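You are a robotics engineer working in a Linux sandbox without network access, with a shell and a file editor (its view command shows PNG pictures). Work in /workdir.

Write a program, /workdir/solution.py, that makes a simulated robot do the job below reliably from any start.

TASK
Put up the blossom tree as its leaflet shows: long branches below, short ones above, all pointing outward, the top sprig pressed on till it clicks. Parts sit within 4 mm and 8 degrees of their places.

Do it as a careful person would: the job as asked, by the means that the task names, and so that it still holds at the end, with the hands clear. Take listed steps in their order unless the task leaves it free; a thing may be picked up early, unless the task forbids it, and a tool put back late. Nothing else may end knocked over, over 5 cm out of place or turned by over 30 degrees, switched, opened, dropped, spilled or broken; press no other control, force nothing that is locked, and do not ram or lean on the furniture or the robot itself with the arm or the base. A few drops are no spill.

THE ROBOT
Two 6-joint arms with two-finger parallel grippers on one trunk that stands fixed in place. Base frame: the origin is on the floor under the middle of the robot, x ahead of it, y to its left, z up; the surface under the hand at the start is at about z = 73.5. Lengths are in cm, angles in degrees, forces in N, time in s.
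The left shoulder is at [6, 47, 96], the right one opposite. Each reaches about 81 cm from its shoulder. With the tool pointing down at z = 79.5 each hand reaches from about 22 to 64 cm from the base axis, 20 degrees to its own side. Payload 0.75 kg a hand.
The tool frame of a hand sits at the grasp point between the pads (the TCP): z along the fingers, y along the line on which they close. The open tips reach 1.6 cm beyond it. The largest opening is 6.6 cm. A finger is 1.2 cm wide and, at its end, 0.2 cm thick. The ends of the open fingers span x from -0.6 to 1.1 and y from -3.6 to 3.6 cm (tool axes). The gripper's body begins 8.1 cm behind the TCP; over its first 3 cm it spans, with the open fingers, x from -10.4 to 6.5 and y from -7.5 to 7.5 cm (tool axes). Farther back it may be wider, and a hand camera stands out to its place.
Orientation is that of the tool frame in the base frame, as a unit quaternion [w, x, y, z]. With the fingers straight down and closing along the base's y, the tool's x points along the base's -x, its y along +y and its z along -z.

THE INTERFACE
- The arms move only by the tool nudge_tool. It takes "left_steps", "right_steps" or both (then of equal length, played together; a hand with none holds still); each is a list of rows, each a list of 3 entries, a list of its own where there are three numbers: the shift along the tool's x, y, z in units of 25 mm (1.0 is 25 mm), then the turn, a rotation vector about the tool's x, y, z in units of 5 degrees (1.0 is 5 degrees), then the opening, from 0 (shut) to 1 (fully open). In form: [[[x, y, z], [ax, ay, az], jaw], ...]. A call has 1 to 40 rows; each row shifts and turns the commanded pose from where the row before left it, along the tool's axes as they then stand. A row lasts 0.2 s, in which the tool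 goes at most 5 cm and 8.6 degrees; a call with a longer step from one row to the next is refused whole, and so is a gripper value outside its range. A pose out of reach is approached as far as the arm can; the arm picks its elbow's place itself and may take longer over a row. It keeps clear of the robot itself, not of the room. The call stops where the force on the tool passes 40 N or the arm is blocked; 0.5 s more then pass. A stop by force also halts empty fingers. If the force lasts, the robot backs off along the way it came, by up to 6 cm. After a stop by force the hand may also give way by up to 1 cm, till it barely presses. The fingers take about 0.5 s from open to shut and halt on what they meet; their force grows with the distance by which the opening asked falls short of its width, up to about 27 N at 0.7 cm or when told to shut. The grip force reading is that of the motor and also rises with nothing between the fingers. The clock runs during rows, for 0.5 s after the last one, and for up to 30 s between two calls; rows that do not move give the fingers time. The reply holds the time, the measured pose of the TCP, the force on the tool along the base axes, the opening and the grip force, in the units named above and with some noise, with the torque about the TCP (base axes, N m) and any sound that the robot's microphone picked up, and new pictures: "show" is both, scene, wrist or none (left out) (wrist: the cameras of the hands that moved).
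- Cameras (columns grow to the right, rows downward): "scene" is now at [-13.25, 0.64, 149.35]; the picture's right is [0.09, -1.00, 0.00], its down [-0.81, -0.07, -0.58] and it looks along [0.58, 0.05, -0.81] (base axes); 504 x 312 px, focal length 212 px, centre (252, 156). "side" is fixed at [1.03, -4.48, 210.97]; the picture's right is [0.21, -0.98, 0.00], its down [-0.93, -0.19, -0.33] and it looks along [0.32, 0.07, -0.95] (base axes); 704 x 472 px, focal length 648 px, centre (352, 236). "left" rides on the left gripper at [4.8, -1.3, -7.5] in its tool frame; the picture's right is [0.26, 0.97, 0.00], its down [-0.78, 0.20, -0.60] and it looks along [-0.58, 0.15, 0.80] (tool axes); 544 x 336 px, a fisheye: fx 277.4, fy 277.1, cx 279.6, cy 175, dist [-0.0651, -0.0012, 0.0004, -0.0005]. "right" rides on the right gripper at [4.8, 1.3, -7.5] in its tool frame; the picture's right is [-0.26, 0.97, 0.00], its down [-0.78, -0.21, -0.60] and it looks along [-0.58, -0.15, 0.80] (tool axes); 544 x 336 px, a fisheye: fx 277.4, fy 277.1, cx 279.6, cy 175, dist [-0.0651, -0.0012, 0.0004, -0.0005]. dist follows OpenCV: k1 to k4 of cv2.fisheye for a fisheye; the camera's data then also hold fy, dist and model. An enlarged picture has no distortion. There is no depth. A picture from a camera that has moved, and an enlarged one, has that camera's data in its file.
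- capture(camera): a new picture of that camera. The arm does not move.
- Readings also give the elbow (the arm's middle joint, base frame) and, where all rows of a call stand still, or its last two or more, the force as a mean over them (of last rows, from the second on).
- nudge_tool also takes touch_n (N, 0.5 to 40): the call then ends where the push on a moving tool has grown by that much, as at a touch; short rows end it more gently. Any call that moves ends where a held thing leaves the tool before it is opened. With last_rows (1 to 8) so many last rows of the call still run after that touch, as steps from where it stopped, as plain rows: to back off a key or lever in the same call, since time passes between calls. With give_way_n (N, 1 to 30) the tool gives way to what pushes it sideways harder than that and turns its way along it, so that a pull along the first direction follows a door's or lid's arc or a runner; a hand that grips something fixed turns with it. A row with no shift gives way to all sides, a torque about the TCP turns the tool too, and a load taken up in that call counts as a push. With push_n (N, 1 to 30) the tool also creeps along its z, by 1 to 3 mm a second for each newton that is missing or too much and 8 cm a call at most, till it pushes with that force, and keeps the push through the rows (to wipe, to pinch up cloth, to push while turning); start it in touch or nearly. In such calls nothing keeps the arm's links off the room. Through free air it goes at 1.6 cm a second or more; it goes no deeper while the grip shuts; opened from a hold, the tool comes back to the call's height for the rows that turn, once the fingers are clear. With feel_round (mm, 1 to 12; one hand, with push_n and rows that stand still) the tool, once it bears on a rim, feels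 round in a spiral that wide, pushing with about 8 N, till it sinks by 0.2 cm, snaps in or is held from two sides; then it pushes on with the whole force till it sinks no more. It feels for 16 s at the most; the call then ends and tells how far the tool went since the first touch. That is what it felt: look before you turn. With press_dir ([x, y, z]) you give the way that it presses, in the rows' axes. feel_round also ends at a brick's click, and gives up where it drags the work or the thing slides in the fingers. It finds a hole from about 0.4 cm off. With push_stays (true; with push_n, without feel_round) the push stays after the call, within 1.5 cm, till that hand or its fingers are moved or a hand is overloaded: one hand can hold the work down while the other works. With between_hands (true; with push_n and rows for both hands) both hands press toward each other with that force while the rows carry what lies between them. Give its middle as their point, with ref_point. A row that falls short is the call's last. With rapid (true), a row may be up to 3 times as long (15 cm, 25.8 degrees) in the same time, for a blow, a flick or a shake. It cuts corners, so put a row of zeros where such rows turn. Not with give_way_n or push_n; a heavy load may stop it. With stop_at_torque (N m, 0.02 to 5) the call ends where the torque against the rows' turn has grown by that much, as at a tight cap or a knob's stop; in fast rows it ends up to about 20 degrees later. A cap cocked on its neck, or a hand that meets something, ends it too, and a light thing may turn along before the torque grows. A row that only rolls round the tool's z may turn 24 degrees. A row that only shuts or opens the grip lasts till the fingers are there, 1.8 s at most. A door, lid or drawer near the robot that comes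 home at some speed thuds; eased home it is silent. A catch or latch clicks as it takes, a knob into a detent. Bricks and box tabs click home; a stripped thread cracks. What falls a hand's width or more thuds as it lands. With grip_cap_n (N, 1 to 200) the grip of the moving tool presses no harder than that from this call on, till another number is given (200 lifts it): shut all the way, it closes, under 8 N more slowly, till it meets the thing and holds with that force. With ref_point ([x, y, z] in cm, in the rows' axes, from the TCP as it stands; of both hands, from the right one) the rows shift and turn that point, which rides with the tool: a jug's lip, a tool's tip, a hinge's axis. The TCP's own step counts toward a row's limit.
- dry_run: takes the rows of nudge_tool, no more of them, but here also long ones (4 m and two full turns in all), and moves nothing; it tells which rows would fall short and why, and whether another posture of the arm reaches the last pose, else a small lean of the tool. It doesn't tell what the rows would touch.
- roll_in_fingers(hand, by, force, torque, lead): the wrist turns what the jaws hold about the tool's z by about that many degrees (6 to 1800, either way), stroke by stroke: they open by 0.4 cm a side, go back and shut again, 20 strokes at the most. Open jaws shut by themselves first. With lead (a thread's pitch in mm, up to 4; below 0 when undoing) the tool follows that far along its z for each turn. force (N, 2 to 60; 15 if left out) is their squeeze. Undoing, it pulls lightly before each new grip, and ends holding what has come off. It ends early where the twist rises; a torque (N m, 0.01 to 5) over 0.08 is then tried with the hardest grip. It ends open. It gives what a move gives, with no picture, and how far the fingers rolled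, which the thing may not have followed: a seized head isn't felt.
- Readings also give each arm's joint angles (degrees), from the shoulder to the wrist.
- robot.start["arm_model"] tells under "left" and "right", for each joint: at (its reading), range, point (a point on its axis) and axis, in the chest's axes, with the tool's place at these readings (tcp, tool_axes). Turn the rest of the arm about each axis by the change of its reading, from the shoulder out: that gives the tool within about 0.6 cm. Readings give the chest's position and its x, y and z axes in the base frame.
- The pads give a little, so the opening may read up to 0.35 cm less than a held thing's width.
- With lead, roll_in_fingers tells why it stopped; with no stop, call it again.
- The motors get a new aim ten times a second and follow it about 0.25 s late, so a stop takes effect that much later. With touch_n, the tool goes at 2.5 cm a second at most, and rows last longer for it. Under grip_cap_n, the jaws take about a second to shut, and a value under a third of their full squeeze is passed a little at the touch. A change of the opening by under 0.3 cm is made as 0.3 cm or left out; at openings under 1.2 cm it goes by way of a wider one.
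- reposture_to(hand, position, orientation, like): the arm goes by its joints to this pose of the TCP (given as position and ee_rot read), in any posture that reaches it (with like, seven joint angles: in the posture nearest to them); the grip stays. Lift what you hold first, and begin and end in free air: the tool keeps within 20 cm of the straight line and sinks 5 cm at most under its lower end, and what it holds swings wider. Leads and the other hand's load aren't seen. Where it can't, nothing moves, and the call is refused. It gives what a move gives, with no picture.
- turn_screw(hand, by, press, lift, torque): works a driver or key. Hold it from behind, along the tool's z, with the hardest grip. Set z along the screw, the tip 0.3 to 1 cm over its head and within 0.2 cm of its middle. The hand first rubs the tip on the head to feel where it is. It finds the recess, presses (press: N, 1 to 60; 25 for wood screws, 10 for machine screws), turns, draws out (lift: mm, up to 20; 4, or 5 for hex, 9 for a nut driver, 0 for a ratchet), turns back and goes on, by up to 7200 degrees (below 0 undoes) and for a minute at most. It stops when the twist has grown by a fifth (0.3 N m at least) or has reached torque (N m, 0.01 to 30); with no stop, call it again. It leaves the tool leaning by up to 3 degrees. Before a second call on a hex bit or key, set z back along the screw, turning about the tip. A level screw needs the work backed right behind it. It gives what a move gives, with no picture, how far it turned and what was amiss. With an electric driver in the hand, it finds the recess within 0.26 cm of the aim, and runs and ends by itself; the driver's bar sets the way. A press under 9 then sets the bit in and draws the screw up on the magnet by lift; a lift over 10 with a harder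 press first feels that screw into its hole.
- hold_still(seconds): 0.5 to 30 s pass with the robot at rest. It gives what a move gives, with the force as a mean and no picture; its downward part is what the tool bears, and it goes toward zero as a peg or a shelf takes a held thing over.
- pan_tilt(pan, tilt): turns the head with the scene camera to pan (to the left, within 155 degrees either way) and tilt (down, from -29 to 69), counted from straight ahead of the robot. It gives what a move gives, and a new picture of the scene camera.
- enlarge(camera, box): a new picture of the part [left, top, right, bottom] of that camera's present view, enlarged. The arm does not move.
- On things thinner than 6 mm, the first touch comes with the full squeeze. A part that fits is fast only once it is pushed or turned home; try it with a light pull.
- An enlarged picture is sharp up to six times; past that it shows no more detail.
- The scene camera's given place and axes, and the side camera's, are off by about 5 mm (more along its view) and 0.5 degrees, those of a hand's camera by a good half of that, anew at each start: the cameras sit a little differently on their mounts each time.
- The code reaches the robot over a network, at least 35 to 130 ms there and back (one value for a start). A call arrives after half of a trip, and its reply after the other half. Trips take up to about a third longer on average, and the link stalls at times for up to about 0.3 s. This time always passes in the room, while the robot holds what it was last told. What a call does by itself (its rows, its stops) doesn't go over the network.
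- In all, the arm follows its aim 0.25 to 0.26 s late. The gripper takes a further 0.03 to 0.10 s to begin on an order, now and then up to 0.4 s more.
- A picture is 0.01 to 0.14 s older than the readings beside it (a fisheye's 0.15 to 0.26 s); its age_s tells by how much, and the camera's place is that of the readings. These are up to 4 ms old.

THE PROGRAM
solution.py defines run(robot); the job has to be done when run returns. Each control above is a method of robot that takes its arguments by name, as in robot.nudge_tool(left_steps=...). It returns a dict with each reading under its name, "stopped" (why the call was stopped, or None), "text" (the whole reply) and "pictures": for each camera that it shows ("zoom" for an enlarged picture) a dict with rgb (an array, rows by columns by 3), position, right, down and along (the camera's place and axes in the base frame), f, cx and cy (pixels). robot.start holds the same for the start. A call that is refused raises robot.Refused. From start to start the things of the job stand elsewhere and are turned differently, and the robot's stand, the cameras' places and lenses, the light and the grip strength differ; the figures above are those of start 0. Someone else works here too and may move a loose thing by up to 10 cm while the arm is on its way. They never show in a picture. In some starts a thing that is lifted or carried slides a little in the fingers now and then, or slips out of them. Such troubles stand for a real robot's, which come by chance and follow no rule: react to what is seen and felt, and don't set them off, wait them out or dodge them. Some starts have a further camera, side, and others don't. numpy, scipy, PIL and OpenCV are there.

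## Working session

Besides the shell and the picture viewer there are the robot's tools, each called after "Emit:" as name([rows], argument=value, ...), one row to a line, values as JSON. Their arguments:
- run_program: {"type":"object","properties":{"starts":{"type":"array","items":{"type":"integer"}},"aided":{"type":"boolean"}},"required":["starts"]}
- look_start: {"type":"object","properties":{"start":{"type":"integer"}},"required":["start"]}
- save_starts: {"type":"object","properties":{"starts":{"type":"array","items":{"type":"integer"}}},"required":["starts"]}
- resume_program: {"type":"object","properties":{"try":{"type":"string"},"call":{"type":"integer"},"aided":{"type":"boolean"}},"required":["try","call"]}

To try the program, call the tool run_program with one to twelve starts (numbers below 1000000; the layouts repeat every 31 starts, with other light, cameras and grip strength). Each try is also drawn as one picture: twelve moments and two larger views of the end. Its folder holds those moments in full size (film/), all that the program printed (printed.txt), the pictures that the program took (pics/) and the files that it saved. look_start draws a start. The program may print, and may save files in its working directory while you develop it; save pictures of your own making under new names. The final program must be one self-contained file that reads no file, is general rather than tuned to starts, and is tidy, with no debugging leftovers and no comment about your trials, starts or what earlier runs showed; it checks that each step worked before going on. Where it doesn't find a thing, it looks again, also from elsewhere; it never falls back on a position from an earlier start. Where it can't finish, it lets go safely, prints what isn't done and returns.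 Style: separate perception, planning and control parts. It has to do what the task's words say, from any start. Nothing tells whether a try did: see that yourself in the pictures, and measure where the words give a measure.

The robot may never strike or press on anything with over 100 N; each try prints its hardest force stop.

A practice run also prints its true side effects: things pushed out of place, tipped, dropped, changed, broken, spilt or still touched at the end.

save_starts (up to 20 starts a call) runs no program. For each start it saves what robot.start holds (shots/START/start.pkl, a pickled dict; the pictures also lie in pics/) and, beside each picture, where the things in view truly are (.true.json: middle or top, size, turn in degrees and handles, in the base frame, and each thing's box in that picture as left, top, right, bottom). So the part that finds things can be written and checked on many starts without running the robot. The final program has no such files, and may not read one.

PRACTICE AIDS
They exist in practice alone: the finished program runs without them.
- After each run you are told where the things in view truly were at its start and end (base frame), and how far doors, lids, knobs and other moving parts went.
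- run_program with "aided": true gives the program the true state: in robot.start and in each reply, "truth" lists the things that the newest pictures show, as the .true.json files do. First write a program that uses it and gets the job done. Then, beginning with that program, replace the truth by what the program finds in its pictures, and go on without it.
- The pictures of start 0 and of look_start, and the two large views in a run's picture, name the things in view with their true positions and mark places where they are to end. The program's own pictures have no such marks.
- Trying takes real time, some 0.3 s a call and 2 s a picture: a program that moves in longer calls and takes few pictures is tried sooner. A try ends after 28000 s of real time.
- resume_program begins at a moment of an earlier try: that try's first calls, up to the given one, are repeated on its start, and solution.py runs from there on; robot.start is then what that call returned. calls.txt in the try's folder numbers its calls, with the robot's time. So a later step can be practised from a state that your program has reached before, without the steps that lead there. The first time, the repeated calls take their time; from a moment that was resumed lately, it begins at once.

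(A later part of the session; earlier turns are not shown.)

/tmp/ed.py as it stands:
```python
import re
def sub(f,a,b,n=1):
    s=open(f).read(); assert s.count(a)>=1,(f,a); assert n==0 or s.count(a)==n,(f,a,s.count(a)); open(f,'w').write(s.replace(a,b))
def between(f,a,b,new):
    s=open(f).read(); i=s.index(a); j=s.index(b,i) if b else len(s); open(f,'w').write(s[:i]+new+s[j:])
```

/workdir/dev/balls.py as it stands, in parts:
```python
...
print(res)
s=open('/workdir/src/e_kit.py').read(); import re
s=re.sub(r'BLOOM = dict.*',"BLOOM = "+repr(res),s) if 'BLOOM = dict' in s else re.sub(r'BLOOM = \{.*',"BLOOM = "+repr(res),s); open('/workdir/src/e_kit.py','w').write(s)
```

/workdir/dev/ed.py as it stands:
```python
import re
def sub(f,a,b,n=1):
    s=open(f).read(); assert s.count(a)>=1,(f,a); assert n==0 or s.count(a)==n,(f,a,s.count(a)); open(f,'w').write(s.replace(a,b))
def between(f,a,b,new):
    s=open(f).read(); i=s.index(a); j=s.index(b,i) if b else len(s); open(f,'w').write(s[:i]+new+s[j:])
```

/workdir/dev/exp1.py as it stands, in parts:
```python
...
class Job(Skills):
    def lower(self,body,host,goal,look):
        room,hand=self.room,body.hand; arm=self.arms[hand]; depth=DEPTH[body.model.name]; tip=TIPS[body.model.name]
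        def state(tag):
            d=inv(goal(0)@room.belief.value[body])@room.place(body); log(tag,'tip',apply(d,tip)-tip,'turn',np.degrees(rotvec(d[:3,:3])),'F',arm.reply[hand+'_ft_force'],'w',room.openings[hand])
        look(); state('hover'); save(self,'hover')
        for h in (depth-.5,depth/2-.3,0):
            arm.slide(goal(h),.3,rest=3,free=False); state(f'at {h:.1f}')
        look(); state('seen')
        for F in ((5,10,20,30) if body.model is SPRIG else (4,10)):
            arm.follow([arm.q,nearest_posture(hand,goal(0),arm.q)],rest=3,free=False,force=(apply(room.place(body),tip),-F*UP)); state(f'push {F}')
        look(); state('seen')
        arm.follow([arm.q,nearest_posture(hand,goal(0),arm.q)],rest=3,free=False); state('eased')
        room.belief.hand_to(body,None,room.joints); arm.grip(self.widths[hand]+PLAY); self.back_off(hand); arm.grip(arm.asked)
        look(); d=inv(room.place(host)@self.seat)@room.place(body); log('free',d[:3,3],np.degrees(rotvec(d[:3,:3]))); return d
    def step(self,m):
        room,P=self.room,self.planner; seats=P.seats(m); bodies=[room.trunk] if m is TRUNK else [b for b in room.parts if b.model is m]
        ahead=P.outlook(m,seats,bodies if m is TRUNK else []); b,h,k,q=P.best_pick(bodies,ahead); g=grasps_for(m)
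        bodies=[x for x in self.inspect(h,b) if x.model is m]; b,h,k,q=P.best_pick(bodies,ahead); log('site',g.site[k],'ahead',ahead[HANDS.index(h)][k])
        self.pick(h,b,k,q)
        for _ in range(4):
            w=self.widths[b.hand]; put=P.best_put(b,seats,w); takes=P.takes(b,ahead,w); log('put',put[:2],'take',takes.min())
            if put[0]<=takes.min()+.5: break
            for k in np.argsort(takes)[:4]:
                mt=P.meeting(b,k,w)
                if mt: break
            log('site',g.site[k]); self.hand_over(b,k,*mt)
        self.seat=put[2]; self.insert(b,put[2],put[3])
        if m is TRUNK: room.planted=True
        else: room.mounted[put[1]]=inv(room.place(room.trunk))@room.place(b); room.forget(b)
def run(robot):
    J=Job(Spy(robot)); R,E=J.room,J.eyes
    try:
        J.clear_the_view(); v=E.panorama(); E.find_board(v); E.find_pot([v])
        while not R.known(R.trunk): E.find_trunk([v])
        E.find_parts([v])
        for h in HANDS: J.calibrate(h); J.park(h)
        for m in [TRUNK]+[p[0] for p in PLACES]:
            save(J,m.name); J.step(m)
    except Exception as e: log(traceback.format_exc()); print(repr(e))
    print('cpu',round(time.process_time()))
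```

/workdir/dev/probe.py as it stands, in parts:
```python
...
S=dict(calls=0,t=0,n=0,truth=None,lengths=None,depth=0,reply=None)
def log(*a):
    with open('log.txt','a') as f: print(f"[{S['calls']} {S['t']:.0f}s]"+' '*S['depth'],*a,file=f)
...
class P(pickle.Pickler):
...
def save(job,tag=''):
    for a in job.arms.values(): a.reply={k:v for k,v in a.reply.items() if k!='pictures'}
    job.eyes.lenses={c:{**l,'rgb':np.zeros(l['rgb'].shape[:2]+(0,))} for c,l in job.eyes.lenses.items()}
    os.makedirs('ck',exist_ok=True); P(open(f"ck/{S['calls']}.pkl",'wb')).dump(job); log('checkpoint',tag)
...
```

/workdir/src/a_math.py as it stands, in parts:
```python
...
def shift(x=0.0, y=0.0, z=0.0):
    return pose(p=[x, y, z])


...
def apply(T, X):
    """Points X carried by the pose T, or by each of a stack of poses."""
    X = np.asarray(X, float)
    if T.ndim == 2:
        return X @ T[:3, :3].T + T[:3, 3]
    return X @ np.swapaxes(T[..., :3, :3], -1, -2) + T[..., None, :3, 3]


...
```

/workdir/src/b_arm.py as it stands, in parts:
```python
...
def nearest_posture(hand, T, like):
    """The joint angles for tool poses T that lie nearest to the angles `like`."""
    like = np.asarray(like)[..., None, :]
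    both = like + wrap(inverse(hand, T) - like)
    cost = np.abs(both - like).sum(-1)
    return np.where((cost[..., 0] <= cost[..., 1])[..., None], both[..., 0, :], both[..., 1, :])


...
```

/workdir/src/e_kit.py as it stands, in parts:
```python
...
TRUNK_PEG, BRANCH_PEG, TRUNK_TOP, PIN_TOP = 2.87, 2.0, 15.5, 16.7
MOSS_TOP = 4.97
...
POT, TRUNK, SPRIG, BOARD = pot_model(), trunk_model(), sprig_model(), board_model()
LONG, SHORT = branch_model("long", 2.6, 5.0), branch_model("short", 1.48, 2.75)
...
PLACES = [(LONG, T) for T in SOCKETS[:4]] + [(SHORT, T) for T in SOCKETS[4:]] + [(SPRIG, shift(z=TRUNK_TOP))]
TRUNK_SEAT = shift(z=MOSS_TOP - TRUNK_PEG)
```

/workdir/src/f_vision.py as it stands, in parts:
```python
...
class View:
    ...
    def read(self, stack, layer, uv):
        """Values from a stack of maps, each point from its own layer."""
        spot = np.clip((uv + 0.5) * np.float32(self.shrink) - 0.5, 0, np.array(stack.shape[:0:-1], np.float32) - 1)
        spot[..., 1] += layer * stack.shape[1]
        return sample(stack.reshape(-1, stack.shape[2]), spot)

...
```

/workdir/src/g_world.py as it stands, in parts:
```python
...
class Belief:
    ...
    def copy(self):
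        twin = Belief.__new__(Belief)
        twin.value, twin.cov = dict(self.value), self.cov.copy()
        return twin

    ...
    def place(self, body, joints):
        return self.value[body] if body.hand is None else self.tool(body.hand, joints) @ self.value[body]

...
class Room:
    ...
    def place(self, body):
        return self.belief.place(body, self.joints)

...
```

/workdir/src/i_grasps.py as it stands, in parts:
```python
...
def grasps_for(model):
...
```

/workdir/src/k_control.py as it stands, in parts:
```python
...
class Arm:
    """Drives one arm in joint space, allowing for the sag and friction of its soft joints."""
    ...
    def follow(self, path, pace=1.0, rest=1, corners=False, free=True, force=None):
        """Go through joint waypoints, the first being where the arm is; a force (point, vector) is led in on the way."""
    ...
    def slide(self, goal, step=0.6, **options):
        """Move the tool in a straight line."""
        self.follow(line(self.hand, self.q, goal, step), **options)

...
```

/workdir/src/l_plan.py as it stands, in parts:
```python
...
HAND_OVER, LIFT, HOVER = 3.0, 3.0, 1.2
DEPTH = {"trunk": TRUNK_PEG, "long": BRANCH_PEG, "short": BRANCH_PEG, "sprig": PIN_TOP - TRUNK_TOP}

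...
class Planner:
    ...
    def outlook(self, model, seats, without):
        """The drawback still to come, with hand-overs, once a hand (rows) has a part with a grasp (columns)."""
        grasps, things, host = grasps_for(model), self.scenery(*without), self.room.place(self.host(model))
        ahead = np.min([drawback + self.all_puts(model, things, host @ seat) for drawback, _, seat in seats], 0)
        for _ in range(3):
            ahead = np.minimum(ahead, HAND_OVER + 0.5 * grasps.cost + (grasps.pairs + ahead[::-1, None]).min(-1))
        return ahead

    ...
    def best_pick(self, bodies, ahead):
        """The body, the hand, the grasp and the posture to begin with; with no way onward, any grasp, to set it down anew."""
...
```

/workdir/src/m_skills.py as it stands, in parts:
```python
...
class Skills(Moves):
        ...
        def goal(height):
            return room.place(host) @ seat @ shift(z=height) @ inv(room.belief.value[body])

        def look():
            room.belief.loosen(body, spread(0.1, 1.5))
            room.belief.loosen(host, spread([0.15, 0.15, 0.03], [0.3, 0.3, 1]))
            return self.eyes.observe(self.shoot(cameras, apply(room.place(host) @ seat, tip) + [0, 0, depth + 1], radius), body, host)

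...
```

```bash
cd /workdir; sed -n '19,$p' runs/011_start12/log.txt | cut -c1-210 | head -95
```

```text
[38 69s] checkpoint trunk
[38 69s] inspect left trunk
[42 76s]  obs l:tr 134/146 l:tr 122/131 -> trunk 0.07cm 0.1d truth d[0.33 0.09 0.07] tilt 0.1|0 yaw 68.7|69.0
[42 76s] site 0 ahead 0.31983498858808884
[42 76s] pick left trunk 273 [41 35 75 48 72 79]
[42 76s]  go left [41 35 75 48 72 79] 3.45 
[45 80s]  obs l:tr 93/111 -> trunk 0.03cm 0.0d truth d[0.34 0.07 0.05] tilt 0.1|0 yaw 68.7|69.0
[46 82s]  settle 0.06 0.2d -> 0.06 0.2d in 0
[50 86s]  settle 0.13 0.3d -> 0.46 0.9d in 3
[51 88s]  shut left 2.11 32.6
[52 90s]  measure trunk
[54 90s]   obs l:tr 53/66 s:tr 106/118 -> trunk 0.18cm 1.8d truth d[ 0.33  0.06 -0.03] tilt 2.5|2 yaw 68.5|68.0
[54 90s] put (np.float64(0.17342021960826082), None) take 6.76637761202528
[54 90s] insert trunk  [  57   36   67  -41   51 -118]
[54 90s]  go left [  57   36   67  -41   51 -118]
[60 107s]  obs r:tr 47/60 l:tr 57/65 s:tr 40/44 r:po 96/113 l:po 13/28 s:po 78/86 -> trunk 0.10cm 0.4d truth d[0.31 0.16 0.01] tilt 0.3|0 yaw -178.2|-178.0 pot 0.04cm 0.1d truth d[0.28 0.15 0.  ] tilt 0.1|0 yaw
[65 113s]  settle 0.30 0.4d -> 0.04 0.2d in 4
[68 113s]  obs r:tr 50/63 l:tr 56/66 s:tr 38/44 r:po 92/110 l:po 13/29 s:po 79/84 -> trunk 0.02cm 0.1d truth d[0.28 0.12 0.03] tilt 0.3|0 yaw -178.7|-179.0 pot 0.03cm 0.0d truth d[0.26 0.13 0.  ] tilt 0.1|0 yaw
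[74 120s]  settle 0.31 0.5d -> 0.27 0.5d in 5
[77 120s]  obs r:tr 58/70 l:tr 57/66 s:tr 39/45 r:po 91/107 l:po 16/33 s:po 78/82 -> trunk 0.01cm 0.1d truth d[0.34 0.14 0.  ] tilt 0.5|0 yaw -178.3|-179.0 pot 0.02cm 0.0d truth d[0.28 0.14 0.01] tilt 0.1|0 yaw
[77 120s]  hover tip [ 0.19 -0.14  3.04] turn [-0.25 -0.32  0.19] F [3.5, -3.5, -3.9] w 2.11
[77 120s]  checkpoint hover
[78 122s]  at 2.4 tip [-0.05  0.02  2.59] turn [-0.06  0.16 -0.01] F [-0.6, -1.7, 1.1] w 2.11
[79 125s]  at 1.1 tip [-0.13  0.1   1.35] turn [-0.08  0.12  0.02] F [0.3, -1.9, 1.0] w 2.11
[80 127s]  at 0.0 tip [-0.09  0.09  0.22] turn [-0.01  0.1   0.05] F [0.3, -0.6, 2.1] w 2.11
[83 127s]  obs r:tr 81/96 l:tr 54/62 s:tr 29/37 r:po 84/103 l:po 28/36 s:po 59/64 -> trunk 0.07cm 0.7d truth d[ 0.31  0.2  -0.02] tilt 0.7|1 yaw -178.6|-179.0 pot 0.01cm 0.1d truth d[0.28 0.16 0.01] tilt 0.1|0 
[83 127s]  seen tip [ 0.03 -0.02  0.22] turn [-0.47 -0.3  -0.02] F [0.3, -0.6, 2.1] w 2.11
[84 129s]  push 4 tip [0.02 0.1  0.21] turn [ 0.2  -0.25  0.14] F [5.8, -8.7, 0.1] w 2.11
[85 130s]  push 10 tip [0.18 0.18 0.2 ] turn [ 0.64 -0.72  0.49] F [0.1, 0.9, 7.2] w 2.11
[88 130s]  obs r:tr 81/98 l:tr 58/66 s:tr 30/37 r:po 84/103 l:po 28/39 s:po 59/65 -> trunk 0.10cm 1.0d truth d[0.3  0.12 0.06] tilt 0.1|0 yaw -178.4|-178.0 pot 0.01cm 0.0d truth d[0.28 0.15 0.01] tilt 0.1|0 yaw
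[88 130s]  seen tip [-0.01  0.03  0.19] turn [0.06 0.05 0.18] F [0.1, 0.9, 7.2] w 2.11
[89 132s]  eased tip [-0.05  0.07  0.21] turn [ 0.02  0.08 -0.16] F [-2.1, 0.7, 3.4] w 2.11
[95 137s]  obs r:tr 82/98 l:tr 99/109 s:tr 33/42 r:po 83/104 l:po 35/53 s:po 62/69 -> trunk 0.07cm 0.0d truth d[0.31 0.14 0.06] tilt 0.0|0 yaw -178.7|-179.0 pot 0.01cm 0.1d truth d[0.29 0.16 0.01] tilt 0.1|0 ya
[95 137s]  free [-0.02  0.02  0.2 ] [ 0.06  0.04 -0.18]
[95 137s] checkpoint long
[95 137s] inspect left long
[99 150s]  parts lo[40 14]/2 of 8
[99 150s] site 0 ahead 0.524788309662725
[99 150s] pick left long 55 [ 42  31  91  17  48 -58]
[99 150s]  go left [ 42  31  91  17  48 -58] 2.7 
[102 156s]  obs l:lo 13/13 -> long 0.06cm 1.1d truth d[0.34 0.21 0.14] tilt 1.6|2 yaw 90.5|90.0
[103 158s]  settle 0.14 0.4d -> 0.14 0.4d in 0
[105 160s]  settle 0.20 0.3d -> 0.09 0.4d in 1
[106 162s]  shut left 1.29 32.5
[107 163s]  measure long
[109 163s]   obs l:lo 7/9 s:lo 9/11 -> long 0.10cm 0.5d truth d[0.28 0.17 0.01] tilt 1.5|2 yaw 90.1|90.0
[109 163s] put (np.float64(0.1292608867116379), 3) take 6.592942894992286
[109 163s] insert long  [48 38 65 -2 62  5]
[109 163s]  go left [48 38 65 -2 62  5]
[114 169s]  obs r:lo 12/12 l:lo 8/9 s:lo 14/15 r:tr 58/62 l:tr 23/26 s:tr 69/78 -> long 0.03cm 0.1d truth d[0.35 0.09 0.02] tilt 0.0|0 yaw 136.3|136.0 trunk 0.06cm 0.1d truth d[0.3  0.07 0.07] tilt 0.1|0 yaw -1
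[117 173s]  settle 0.07 0.2d -> 0.02 0.2d in 2
[120 173s]  obs r:lo 11/12 l:lo 7/9 s:lo 14/15 r:tr 59/62 l:tr 20/24 s:tr 66/75 -> long 0.03cm 0.1d truth d[0.38 0.09 0.02] tilt 0.1|0 yaw 136.3|136.0 trunk 0.01cm 0.0d truth d[0.29 0.08 0.08] tilt 0.1|0 yaw -1
[122 176s]  settle 0.22 0.1d -> 0.05 0.1d in 1
[125 176s]  obs r:lo 10/13 l:lo 7/9 s:lo 14/15 r:tr 58/63 l:tr 18/22 s:tr 63/73 -> long 0.02cm 0.2d truth d[0.33 0.12 0.04] tilt 0.3|0 yaw 136.3|136.0 trunk 0.01cm 0.0d truth d[0.29 0.08 0.09] tilt 0.1|0 yaw -1
[125 176s]  hover tip [ 0.04 -0.    2.32] turn [-0.14 -0.22  0.07] F [1.4, -0.2, 2.8] w 1.27
[125 176s]  checkpoint hover
[126 178s]  at 1.5 tip [-0.03  0.01  1.68] turn [-0.09  0.3   0.02] F [1.2, -1.2, 3.1] w 1.27
[127 180s]  at 0.7 tip [-0.04  0.03  0.88] turn [-0.08  0.26 -0.03] F [-0.6, -0.7, 2.6] w 1.27
[128 182s]  at 0.0 tip [-0.03  0.01  0.16] turn [-0.08  0.22 -0.04] F [0.5, -1.2, 2.3] w 1.27
[131 182s]  obs r:lo 7/9 l:lo 5/6 s:lo 8/9 r:tr 56/61 l:tr 14/18 s:tr 55/64 -> long 0.00cm 0.2d truth d[0.35 0.09 0.05] tilt 0.3|0 yaw 136.2|136.0 trunk 0.02cm 0.2d truth d[0.3  0.07 0.09] tilt 0.1|0 yaw -178.6
[131 182s]  seen tip [-0.02 -0.    0.18] turn [-0.16  0.41 -0.24] F [0.5, -1.2, 2.3] w 1.27
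[132 184s]  push 4 tip [ 0.08  0.03 -0.01] turn [-0.09 -0.22 -0.1 ] F [-6.6, 6.8, 1.2] w 1.27
[133 186s]  push 10 tip [ 0.11  0.01 -0.04] turn [ 0.04 -0.   -0.02] F [6.0, -6.4, 4.3] w 1.27
[136 186s]  obs r:lo 7/9 l:lo 5/5 s:lo 7/7 r:tr 57/63 l:tr 14/17 s:tr 56/65 -> long 0.03cm 0.3d truth d[0.39 0.15 0.04] tilt 0.3|0 yaw 136.4|136.0 trunk 0.13cm 0.9d truth d[0.32 0.07 0.01] tilt 0.8|1 yaw -178.6
[136 186s]  seen tip [-0.    0.01  0.02] turn [ 0.18 -0.74  0.04] F [6.0, -6.4, 4.3] w 1.27
[137 188s]  eased tip [-0.08  0.02  0.06] turn [ 0.03  0.19 -0.  ] F [8.0, -6.4, 0.3] w 1.27
[143 192s]  obs r:lo 14/17 l:lo 13/13 s:lo 13/14 r:tr 55/60 l:tr 37/45 s:tr 70/79 -> long 0.08cm 0.9d truth d[0.36 0.08 0.05] tilt 1.8|2 yaw 136.3|136.0 trunk 0.11cm 0.8d truth d[0.29 0.09 0.1 ] tilt 0.1|0 yaw 
[143 192s]  free [ 0.04 -0.01  0.02] [-0.22  1.8  -0.02]
[143 192s] checkpoint long
[143 192s] inspect left long
[147 204s]  parts lo[34 33]/54 of 7
[147 204s] site 2 ahead 0.859789290093089
[147 204s] pick left long 218 [ 43  26 115 -34  60 -80]
[147 204s]  go left [ 43  26 115 -34  60 -80] 2.34 
[150 210s]  obs l:lo 18/21 -> long 0.13cm 0.3d truth d[0.42 0.09 0.11] tilt 53.5|53 yaw -149.0|-149.0
[151 211s]  settle 0.09 0.2d -> 0.09 0.2d in 0
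[152 213s]  settle 0.09 0.3d -> 0.09 0.3d in 0
[153 214s]  shut left 0.9 32.8
[154 216s]  measure long
[156 216s]   obs l:lo 15/17 s:lo 5/5 -> long 0.09cm 1.0d truth d[0.43 0.13 0.17] tilt 53.2|53 yaw -147.7|-148.0
[156 216s] put (np.float64(0.22620861554827384), 0) take 7.002285608077729
[156 216s] insert long  [ 59  44  57 -22  55 -61]
[156 216s]  go left [ 59  44  57 -22  55 -61]
[156 216s]   park right
[162 231s]  obs r:lo 16/16 l:lo 14/16 s:lo 1/1 r:tr 87/101 l:tr 60/65 s:tr 18/31 -> long 0.08cm 0.4d truth d[0.42 0.23 0.02] tilt 0.8|1 yaw -134.2|-134.0 trunk 0.07cm 0.2d truth d[0.34 0.13 0.08] tilt 0.1|0 yaw
[168 238s]  settle 0.61 0.7d -> 0.26 0.4d in 5
[171 238s]  obs r:lo 16/16 l:lo 15/17 s:lo 1/1 r:tr 87/101 l:tr 58/64 s:tr 14/28 -> long 0.02cm 0.1d truth d[ 0.35  0.19 -0.04] tilt 0.3|1 yaw -133.9|-134.0 trunk 0.02cm 0.0d truth d[0.32 0.13 0.07] tilt 0.1|0 
[177 245s]  settle 0.15 0.3d -> 0.18 0.5d in 5
[180 245s]  obs r:lo 16/16 l:lo 14/16 s:lo 0/1 r:tr 87/98 l:tr 57/63 s:tr 11/24 -> long 0.04cm 0.4d truth d[0.39 0.18 0.15] tilt 0.2|1 yaw -133.6|-134.0 trunk 0.02cm 0.0d truth d[0.32 0.16 0.07] tilt 0.1|0 yaw 
[180 245s]  hover tip [-0.06 -0.08  2.21] turn [-0.05  0.12  0.03] F [4.3, -5.6, -0.2] w 0.9
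[180 245s]  checkpoint hover
[181 248s]  at 1.5 tip [-0.04 -0.01  1.71] turn [ 0.2   0.27 -0.36] F [1.2, -2.1, 2.5] w 0.9
[182 250s]  at 0.7 tip [-0.01  0.05  0.94] turn [ 0.24  0.3  -0.48] F [1.8, -1.3, 2.5] w 0.9
[183 252s]  at 0.0 tip [-0.03  0.    0.23] turn [ 0.21  0.27 -0.47] F [1.4, -2.5, 2.9] w 0.9
[186 252s]  obs r:lo 10/11 l:lo 11/12 s:lo 0/0 r:tr 78/87 l:tr 52/57 s:tr 3/10 -> long 0.04cm 0.5d truth d[0.38 0.24 0.03] tilt 0.5|0 yaw -134.2|-134.0 trunk 0.02cm 0.1d truth d[0.34 0.14 0.07] tilt 0.1|0 yaw -
```

View /workdir/runs/011_start12/film.png

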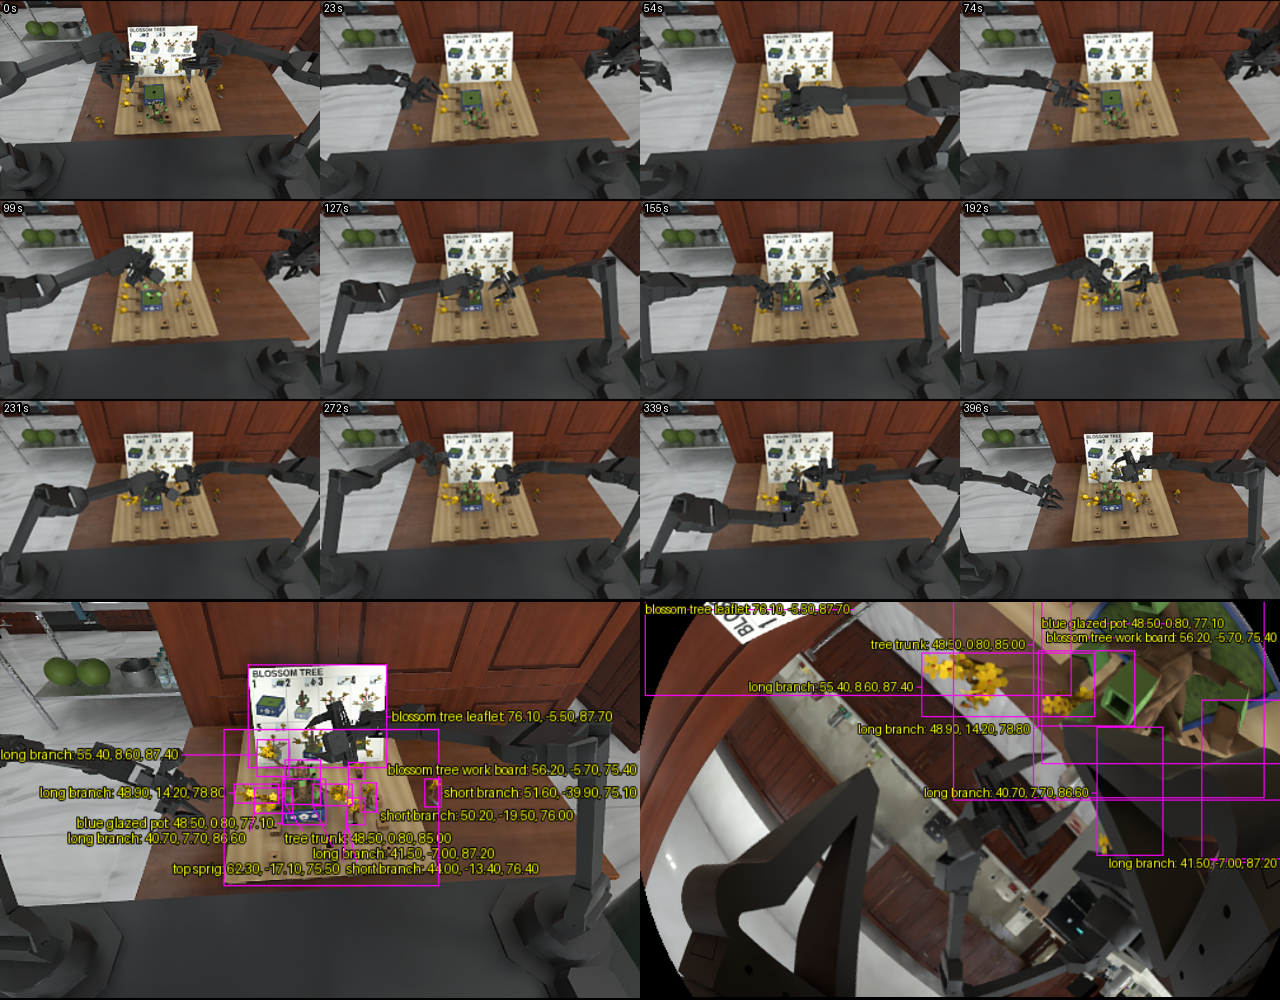

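```bash
cd /workdir; grep -v " obs " runs/011_start12/log.txt | sed -n '82,$p' | cut -c1-150 | head -42; echo; tail -32 runs/011_start11/log.txt | cut -c1-180 | head -16; grep -h settle runs/011_start11/log.txt | cut -c12- | tr '\n' ';'
```

```text
[192 258s]  eased tip [-0.07 -0.03  0.03] turn [ 0.21 -0.06 -0.15] F [6.7, -10.8, -0.6] w 0.9
[198 263s]  free [0.03 0.   0.03] [-0.39  1.71 -0.07]
[198 263s] checkpoint long
[198 263s] inspect left long
[202 272s]  parts lo[58 14]/2 of 7
[202 272s] site 2 ahead 1.5279645239614217
[202 272s] pick left long 356 [ 34  51  55   2  57 -59]
[202 272s]  go left [ 34  51  55   2  57 -59] 2.34 
[206 282s]  settle 0.04 0.1d -> 0.04 0.1d in 0
[210 286s]  settle 0.20 0.6d -> 0.18 0.4d in 3
[211 288s]  shut left 0.9 32.7
[212 290s]  measure long
[214 290s] put (np.float64(inf), 1) take 7.0350066758328325
[214 290s] site 1
[214 290s] hand_over long 136 [ 66  52  44 -30  38  64] [ 12   7 135 108  53  -1]
[214 290s]  go left [ 66  52  44 -30  38  64]
[214 290s]   park right
[216 301s]  go right [ 12   6 135 108  52   0] 2.1
[221 308s]  settle 0.15 0.2d -> 0.15 0.2d in 0
[222 310s]  settle 0.11 0.2d -> 0.11 0.2d in 0
[223 311s]  shut right 0.69 32.9
[229 315s] put (np.float64(inf), 1) take 3.885006675832833
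[229 315s] site 2
[229 315s] hand_over long 331 [ 38  16 112 133  38 -52] [  76   41   87 -110   76  137]
[229 315s]  go right [ 38  16 112 133  38 -52]
[229 315s]   park left
[231 325s]  go left [  76   41   87 -110   76  137] 2.34
[238 336s]  settle 0.28 0.4d -> 0.10 0.3d in 2
[241 340s]  settle 0.14 0.1d -> 0.03 0.2d in 2
[242 341s]  shut left 0.9 33.0
[248 345s] put (np.float64(0.294578742047671), 2) take 7.0350066758328325
[248 345s] insert long  [  36   41   62   18   52 -111]
[248 345s]  go left [  36   41   62   18   52 -111]
[258 367s]  settle 0.30 0.5d -> 0.06 0.2d in 3
[266 372s]  settle 0.24 0.3d -> 0.06 0.2d in 4
[269 372s]  hover tip [ 0.01 -0.02  2.3 ] turn [-0.09 -0.16  0.12] F [-0.1, 0.0, -3.7] w 0.9
[269 372s]  checkpoint hover
[270 375s]  at 1.5 tip [-0.11  0.    1.71] turn [0.04 0.12 0.06] F [0.8, -1.8, 1.4] w 0.9
[271 377s]  at 0.7 tip [-0.08  0.01  0.85] turn [ 0.04  0.04 -0.01] F [1.8, -1.1, 2.4] w 0.9
[272 379s]  at 0.0 tip [-0.1   0.02  0.17] turn [ 0.01  0.11 -0.03] F [0.9, -0.6, 2.9] w 0.9
[275 379s]  seen tip [-0.03  0.03  0.21] turn [-0.03  0.2   0.03] F [0.9, -0.6, 2.9] w 0.9
[276 381s]  push 4 tip [ 0.14  0.12 -0.04] turn [ 0.18 -0.45 -0.19] F [-4.2, 4.9, 3.2] w 0.9

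[154 242s]  obs l:lo 16/16 -> long 0.17cm 0.7d truth d[ 0.53 -0.02  0.13] tilt 1.3|2 yaw 90.0|90.0
[156 245s]  settle 0.17 0.5d -> 0.13 0.4d in 1
[158 247s]  settle 0.18 0.3d -> 0.09 0.1d in 1
[159 248s]  shut left 0.96 27.2
[160 250s]  measure long
[162 250s]   obs l:lo 12/13 s:lo 7/8 -> long 0.22cm 6.3d truth d[ 0.51  0.12 -0.21] tilt 4.7|6 yaw 90.7|89.0
[162 250s] put (np.float64(0.6958515433184719), 1) take 8.79513389428958
[162 250s] insert long  [40 58 42 26 29 52]
[162 250s]  go left [40 58 42 26 29 52]
[163 258s] Traceback (most recent call last):
  File "/workdir/dev/exp1.py", line 42, in run
    save(J,m.name); J.step(m)
                    ~~~~~~^^^
  File "/workdir/dev/exp1.py", line 31, in step
    self.seat=put[2]; self.insert(b,put[2],put[3])
                      ~~~~~~~~~~~^^^^^^^^^^^^^^^^^
settle 0.14 0.3d -> 0.14 0.3d in 0;settle 0.12 0.2d -> 0.12 0.2d in 0;settle 0.25 0.4d -> 0.24 0.3d in 5;settle 0.23 0.1d -> 0.35 0.3d in 5; settle 0.10 0.2d -> 0.10 0.2d in 0; settle 0.11 0.4d -> 0.11 0.4d in 0; settle 0.44 0.2d -> 0.43 0.7d in 5; settle 0.35 0.7d -> 0.21 0.6d in 5; settle 0.17 0.5d -> 0.13 0.4d in 1; settle 0.18 0.3d -> 0.09 0.1d in 1;
```

```bash
cd /workdir; cat >> dev/probe.py <<'E'
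_command=Arm.command
def command(self,aims,pace=1.0,rest=0):
    b=(self.aim.copy(),self.read.copy(),self.extra.copy(),S['t'])
    try: return _command(self,aims,pace,rest)
    finally:
        with open('cmds.pkl','ab') as f: pickle.dump(dict(hand=self.hand,aims=np.array(aims),aim0=b[0],read0=b[1],extra=b[2],t0=b[3],read=self.read.copy(),t=S['t'],call=S['calls'],rest=rest,by=sys._getframe(1).f_code.co_name,text=self.reply['text'][:self.reply['text'].find('time_s')],force=self.reply[self.hand+'_ft_force']),f)
Arm.command=command
E
cat > /tmp/e1.py <<'E'
from ed import *
sub('src/e_kit.py','TRUNK_SEAT = shift(z=MOSS_TOP - TRUNK_PEG)','TRUNK_SEAT = shift(z=2.27)')
sub('src/l_plan.py','"trunk": TRUNK_PEG,','"trunk": MOSS_TOP - TRUNK_SEAT[2, 3],')
f='dev/exp1.py'
between(f,"        look(); state('hover')","        room.belief.hand_to","""        state('hover')
        if body.model is SPRIG: save(self,'hover')
        for h in (depth-.6,-.15):
            arm.slide(goal(h),.3,rest=2,free=False); state(f'at {h:.1f}')
        if body.model is SPRIG:
          look(); state('seen')
          for F in (4,8,12,17,22,28):
            arm.follow([arm.q,nearest_posture(hand,goal(0),arm.q)],rest=3,free=False,force=(apply(room.place(body),tip),-F*UP)); state(f'push {F}'); look(); state('seen')
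            if 'click' in arm.reply['text']: break
          arm.follow([arm.q,nearest_posture(hand,goal(0),arm.q)],rest=3,free=False); state('eased')
""")
sub(f,"ahead=P.outlook(m,seats,bodies if m is TRUNK else []); b,h,k,q=P.best_pick(bodies,ahead); g=grasps_for(m)","ahead=P.outlook(m,seats,bodies if m is TRUNK else []); c=P.best_pick(bodies,ahead); g=grasps_for(m)\n        if not c: log('NO PICK'); return\n        b,h,k,q=c")
sub(f,"for m in [TRUNK]+[p[0] for p in PLACES]:","for m in [TRUNK,SPRIG,SHORT,SHORT,LONG,LONG,LONG,LONG,SHORT]:")
E
dev/py /tmp/e1.py
```

```text
(no output)
```

Emit:
run_program(starts=[11,6,18])

```text
start 11: the program ran to its end; ended at 229 s after 165 calls; force stops 1, the hardest at 40 N; side effects: mai branch4 is still touched; picture: runs/012_start11/film.png
truly, at the start (base frame, cm): blue glazed pot middle [54.2, -9.9, 77.1], turned -90.0 degrees; tree trunk middle [36.6, -4.0, 82.7], turned -67.0 degrees; long branch middle [34.7, 10.0, 78.8], turned 90.0 degrees; long branch middle [43.9, 10.0, 78.8], turned 90.0 degrees; long branch middle [53.1, 10.0, 78.8], turned 90.0 degrees; long branch middle [61.5, 10.4, 77.0], turned -96.0 degrees; short branch middle [32.6, -28.7, 76.4], turned -161.0 degrees; short branch middle [38.2, -23.9, 76.4], turned -16.0 degrees; short branch middle [56.7, -31.1, 76.4], turned 49.0 degrees; top sprig middle [63.9, -27.4, 75.5], turned 3.0 degrees; blossom tree work board middle [60.2, -9.9, 75.4], turned -90.0 degrees
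truly, at the end (base frame, cm): blue glazed pot middle [54.2, -9.9, 77.1], turned -90.0 degrees; tree trunk middle [54.2, -9.9, 85.0], turned -90.0 degrees; long branch middle [34.7, 10.0, 78.8], turned 90.0 degrees; long branch middle [44.0, 10.0, 78.8], turned 90.0 degrees; long branch middle [53.1, 10.0, 78.8], turned 90.0 degrees; long branch middle [61.4, 10.4, 77.0], turned -96.0 degrees; short branch middle [33.2, -27.6, 77.0], turned 166.0 degrees; short branch middle [38.2, -23.9, 76.4], turned -16.0 degrees; short branch middle [56.7, -31.1, 76.4], turned 49.0 degrees; top sprig middle [54.4, -9.7, 95.9], turned 59.0 degrees; blossom tree work board middle [60.2, -10.0, 75.4], turned -90.0 degrees; blossom tree leaflet middle [80.1, -10.0, 87.7], turned -90.0 degrees; red gift box right front ear middle [38.6, -9.5, 43.5], turned to -0.0 degrees (shut 90.0, open 0.0); red gift box front wall middle [38.4, 2.0, 43.5], turned to 0.0 degrees (shut 90.0, open 0.0)
truly, parts that move: red gift box front wall turns from 90 (shut) to 0 (open) degrees: 0 at the start, 0 to 0 on the way, 0 at the end; red gift box left front ear turns from 90 (shut) to 0 (open) degrees: -0 at the start, -0 to -0 on the way, -0 at the end; red gift box right front ear turns from 90 (shut) to 0 (open) degrees: -0 at the start, -0 to -0 on the way, -0 at the end
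Setback('the right arm stopped: stopped in row 3 (right hand): the force on the tool passed its limit at 40 N (the readings are from after the stop); the commanded pose is now the measured one')
cpu 35

start 6: the program ran to its end; ended at 158 s after 100 calls; force stops 0; side effects: mai sprig is still touched; picture: runs/012_start6/film.png
truly, at the start (base frame, cm): blue glazed pot middle [48.7, -1.5, 77.1], turned -92.0 degrees; tree trunk middle [33.2, -6.0, 82.7], turned -128.0 degrees; long branch middle [29.8, 18.9, 78.8], turned 88.0 degrees; long branch middle [39.0, 18.7, 78.8], turned 88.0 degrees; long branch middle [48.2, 18.4, 78.8], turned 88.0 degrees; long branch middle [57.4, 18.1, 78.8], turned 88.0 degrees; short branch middle [42.2, -24.9, 76.4], turned 70.0 degrees; short branch middle [32.3, 9.0, 76.4], turned -148.0 degrees; short branch middle [46.7, -31.7, 75.9], turned -76.0 degrees; top sprig middle [57.8, -12.9, 75.5], turned 139.0 degrees; blossom tree work board middle [54.7, -1.7, 75.4], turned -92.0 degrees; blossom tree leaflet middle [74.6, -2.3, 87.7], turned -92.0 degrees
truly, at the end (base frame, cm): blue glazed pot middle [48.7, -1.5, 77.1], turned -92.0 degrees; tree trunk middle [48.7, -1.6, 85.0], turned -92.0 degrees; long branch middle [29.8, 18.9, 78.8], turned 88.0 degrees; long branch middle [39.0, 18.7, 78.8], turned 88.0 degrees; long branch middle [48.2, 18.4, 78.8], turned 88.0 degrees; long branch middle [57.4, 18.1, 78.8], turned 88.0 degrees; short branch middle [42.2, -24.9, 76.4], turned 70.0 degrees; short branch middle [32.3, 9.0, 76.4], turned -148.0 degrees; short branch middle [46.7, -31.7, 75.9], turned -76.0 degrees; top sprig middle [57.8, -12.8, 79.0], turned 139.0 degrees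; blossom tree work board middle [54.7, -1.7, 75.4], turned -92.0 degrees; blossom tree leaflet middle [74.6, -2.3, 87.7], turned -92.0 degrees
Setback("the sprig can't be made out in the hand")
cpu 19

start 18: the program ran to its end; ended at 380 s after 270 calls; force stops 0; side effects: none; picture: runs/012_start18/film.png
truly, at the start (base frame, cm): blue glazed pot middle [49.7, -7.2, 77.1], turned 30.0 degrees; tree trunk middle [31.5, -5.2, 82.9], turned -89.0 degrees; long branch middle [29.0, 6.9, 76.6], turned -88.0 degrees; long branch middle [38.4, 14.8, 78.8], turned 91.0 degrees; long branch middle [47.6, 15.0, 78.8], turned 91.0 degrees; long branch middle [59.5, 22.7, 75.4], turned 180.0 degrees; short branch middle [28.3, -12.6, 76.4], turned -158.0 degrees; short branch middle [30.1, -33.6, 75.5], turned 59.0 degrees; short branch middle [49.3, -29.6, 76.4], turned -127.0 degrees; top sprig middle [42.0, -27.9, 75.5], turned -23.0 degrees; blossom tree work board middle [55.0, -4.9, 75.4], turned -89.0 degrees
truly, at the end (base frame, cm): blue glazed pot middle [49.7, -7.3, 77.1], turned 30.0 degrees; tree trunk middle [49.7, -7.2, 85.0], turned 30.0 degrees; long branch middle [29.0, 6.9, 76.6], turned -88.0 degrees; long branch middle [38.4, 14.8, 78.8], turned 91.0 degrees; long branch middle [47.6, 15.0, 78.8], turned 91.0 degrees; long branch middle [59.5, 22.7, 75.4], turned 180.0 degrees; short branch middle [45.3, -3.2, 92.3], turned 140.0 degrees; short branch middle [55.0, -4.5, 91.5], turned 30.0 degrees; short branch middle [49.3, -29.6, 76.4], turned -127.0 degrees; top sprig middle [49.5, -7.2, 95.8], turned 176.0 degrees; blossom tree work board middle [55.0, -4.9, 75.4], turned -89.0 degrees; blossom tree leaflet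 middle [74.9, -4.6, 87.7], turned -89.0 degrees
TypeError('cannot unpack non-iterable NoneType object')
cpu 46
```

```bash
cd /workdir; for s in 11 18; do echo == $s; awk '/checkpoint sprig/{p=1} /checkpoint short/{p=0} p' runs/012_start$s/log.txt | cut -c1-190 | sed -n '/insert/,$p' | grep -v " obs " ; done; echo; tail -26 runs/012_start11/log.txt | head -14 | cut -c1-200; echo; grep -A12 "measure sprig" runs/012_start6/log.txt | cut -c1-160
```

```text
== 11
[103 160s] insert sprig  [ 56  44  70 -81  69 108]
[103 160s]  go right [ 56  44  70 -81  69 108]
[111 177s]  settle 0.26 0.7d -> 0.03 0.3d in 2
[120 183s]  settle 0.09 0.4d -> 0.23 0.4d in 5
[120 183s]  hover tip [-0.12  0.02  1.3 ] turn [ 0.39  0.04 -0.16] F [-4.4, -6.3, 1.2] w 1.91
[120 183s]  checkpoint hover
[121 185s]  at 0.6 tip [0.02 0.02 0.44] turn [-0.11  0.81  0.23] F [-2.4, -3.2, 1.4] w 1.91
[122 186s]  at -0.1 tip [0.06 0.01 0.16] turn [-0.65  0.68  0.72] F [-0.8, -0.5, 4.5] w 1.91
[125 186s]  seen tip [0.05 0.01 0.13] turn [-0.58  0.25  0.04] F [-0.8, -0.5, 4.5] w 1.91
[126 189s]  push 4 tip [-0.05  0.04  0.09] turn [ 0.62 -0.55 -0.32] F [6.1, 6.7, 1.4] w 1.91
[129 189s]  seen tip [-0.01  0.06  0.11] turn [ 0.69 -0.43 -0.78] F [6.1, 6.7, 1.4] w 1.91
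[130 191s]  push 8 tip [-0.12  0.13  0.07] turn [ 1.31 -0.92 -0.4 ] F [3.2, 4.0, 6.0] w 1.94
[133 191s]  seen tip [0.03 0.02 0.03] turn [ 1.23 -1.18 -0.71] F [3.2, 4.0, 6.0] w 1.94
[134 193s]  push 12 tip [-0.04  0.08  0.02] turn [ 1.48 -1.29 -0.84] F [6.8, 6.1, 14.5] w 1.94
[137 193s]  seen tip [0.01 0.02 0.02] turn [ 1.82 -0.79 -1.13] F [6.8, 6.1, 14.5] w 1.94
[138 195s]  push 17 tip [-0.26  0.09  0.09] turn [ 2.56 -1.71 -1.41] F [5.0, 1.3, 17.9] w 1.94
[141 195s]  seen tip [0.01 0.03 0.02] turn [ 2.24 -1.16 -1.23] F [5.0, 1.3, 17.9] w 1.94
[142 197s]  push 22 tip [-0.19  0.04  0.03] turn [ 3.07 -1.9  -1.56] F [9.1, 7.7, 21.1] w 1.94
[145 197s]  seen tip [-0.    0.03  0.02] turn [ 2.31 -0.85 -1.6 ] F [9.1, 7.7, 21.1] w 1.94
[146 200s]  push 28 tip [-0.15  0.22  0.15] turn [ 4.7  -3.21 -2.08] F [11.1, 5.5, 24.2] w 1.94
[149 200s]  seen tip [0.01 0.02 0.08] turn [ 4.7  -2.71 -3.03] F [11.1, 5.5, 24.2] w 1.94
[150 202s]  eased tip [ 0.21 -0.06  0.17] turn [-0.08  0.63  0.46] F [2.1, 1.8, 1.9] w 1.94
[156 207s]  free [ 0.07 -0.05  0.12] [-1.1  -1.48  0.8 ]
== 18
[105 165s] insert sprig  [ 24  38  94 112  67  43]
[105 165s]  go right [ 24  38  94 112  67  43]
[116 185s]  settle 0.14 0.1d -> 0.08 0.3d in 5
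[125 192s]  settle 0.19 0.6d -> 0.09 0.2d in 5
[125 192s]  hover tip [ 0.04 -0.01  1.57] turn [-0.02 -0.14  0.16] F [0.3, 0.5, -3.7] w 1.99
[125 192s]  checkpoint hover
[126 194s]  at 0.6 tip [ 0.03 -0.04  0.66] turn [ 0.17  0.18 -0.  ] F [1.5, 0.2, 3.6] w 1.99
[127 195s]  at -0.1 tip [ 0.09 -0.    0.13] turn [ 0.34 -0.06 -0.12] F [-4.9, -3.6, 4.1] w 1.99
[130 195s]  seen tip [0.05 0.01 0.13] turn [ 0.42 -0.27 -0.35] F [-4.9, -3.6, 4.1] w 1.99
[131 197s]  push 4 tip [-0.02  0.05  0.04] turn [-0.35 -0.65  0.33] F [-2.6, -1.3, 4.8] w 1.99
[134 197s]  seen tip [ 0.02 -0.   -0.  ] turn [-0.13 -0.72 -0.16] F [-2.6, -1.3, 4.8] w 1.99
[135 199s]  push 8 tip [-0.02 -0.05 -0.01] turn [-0.71 -0.99  0.62] F [-1.2, -0.4, 8.5] w 1.99
[138 199s]  seen tip [ 0.02 -0.01 -0.01] turn [-0.34 -0.97  0.02] F [-1.2, -0.4, 8.5] w 1.99
[139 202s]  push 12 tip [-0.07 -0.09 -0.03] turn [-1.29 -1.45  0.75] F [0.0, 0.2, 10.9] w 1.99
[142 202s]  seen tip [ 0.01 -0.01 -0.  ] turn [-0.4  -1.    0.33] F [0.0, 0.2, 10.9] w 1.99
[143 204s]  push 17 tip [-0.17 -0.17  0.01] turn [-1.75 -1.91  1.31] F [0.7, 1.6, 15.6] w 2.0
[146 204s]  seen tip [ 0.01 -0.02  0.  ] turn [-0.5  -0.83  1.02] F [0.7, 1.6, 15.6] w 2.0
[147 206s]  push 22 tip [-0.2  -0.32 -0.01] turn [-3.61 -3.17  1.71] F [7.7, 4.3, 14.0] w 2.0
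[150 206s]  seen tip [ 0.06 -0.07  0.01] turn [-2.36 -2.23  2.47] F [7.7, 4.3, 14.0] w 2.0
[151 208s]  push 28 tip [-0.06 -0.39 -0.56] turn [-4.08 -2.76  2.13] F [12.9, 8.1, 21.6] w 2.01
[154 208s]  seen tip [ 0.07 -0.27 -0.57] turn [-4.58 -2.27  2.4 ] F [12.9, 8.1, 21.6] w 2.01
[155 210s]  eased tip [ 0.21 -0.24 -0.55] turn [-0.9   0.18 -0.07] F [3.7, 2.2, -1.3] w 1.98
[161 215s]  free [ 0.03  0.03 -0.03] [ 0.56 -1.04  0.78]

                    ~~~~~~^^^
  File "/workdir/dev/exp1.py", line 27, in step
    self.pick(h,b,k,q)
    ~~~~~~~~~^^^^^^^^^
  File "/workdir/dev/probe.py", line 70, in g
    try: return f(self,*a,**k)
                ~^^^^^^^^^^^^^
  File "/workdir/src/m_skills.py", line 161, in pick
    self.seize(hand, body, grasp)
    ~~~~~~~~~~^^^^^^^^^^^^^^^^^^^
  File "/workdir/src/m_skills.py", line 139, in seize
    arm.slide(goal @ shift(z=-back))
    ~~~~~~~~~^^^^^^^^^^^^^^^^^^^^^^^
  File "/workdir/src/k_control.py", line 98, in slide

[88 144s]  measure sprig
[90 144s]   obs r:sp 4/8 s:sp 2/3 -> sprig LOST
[94 153s]   obs l:sp 2/2 r:sp 2/9 s:sp 0/0 -> sprig LOST
[98 158s]   obs l:sp 2/7 r:sp 2/9 s:sp 1/1 -> sprig LOST
[100 158s]   obs r:sp 4/7 s:sp 0/0 -> sprig LOST
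[100 158s] Traceback (most recent call last):
  File "/workdir/dev/exp1.py", line 46, in run
    save(J,m.name); J.step(m)
                    ~~~~~~^^^
  File "/workdir/dev/exp1.py", line 27, in step
    self.pick(h,b,k,q)
    ~~~~~~~~~^^^^^^^^^
  File "/workdir/dev/probe.py", line 70, in g
```

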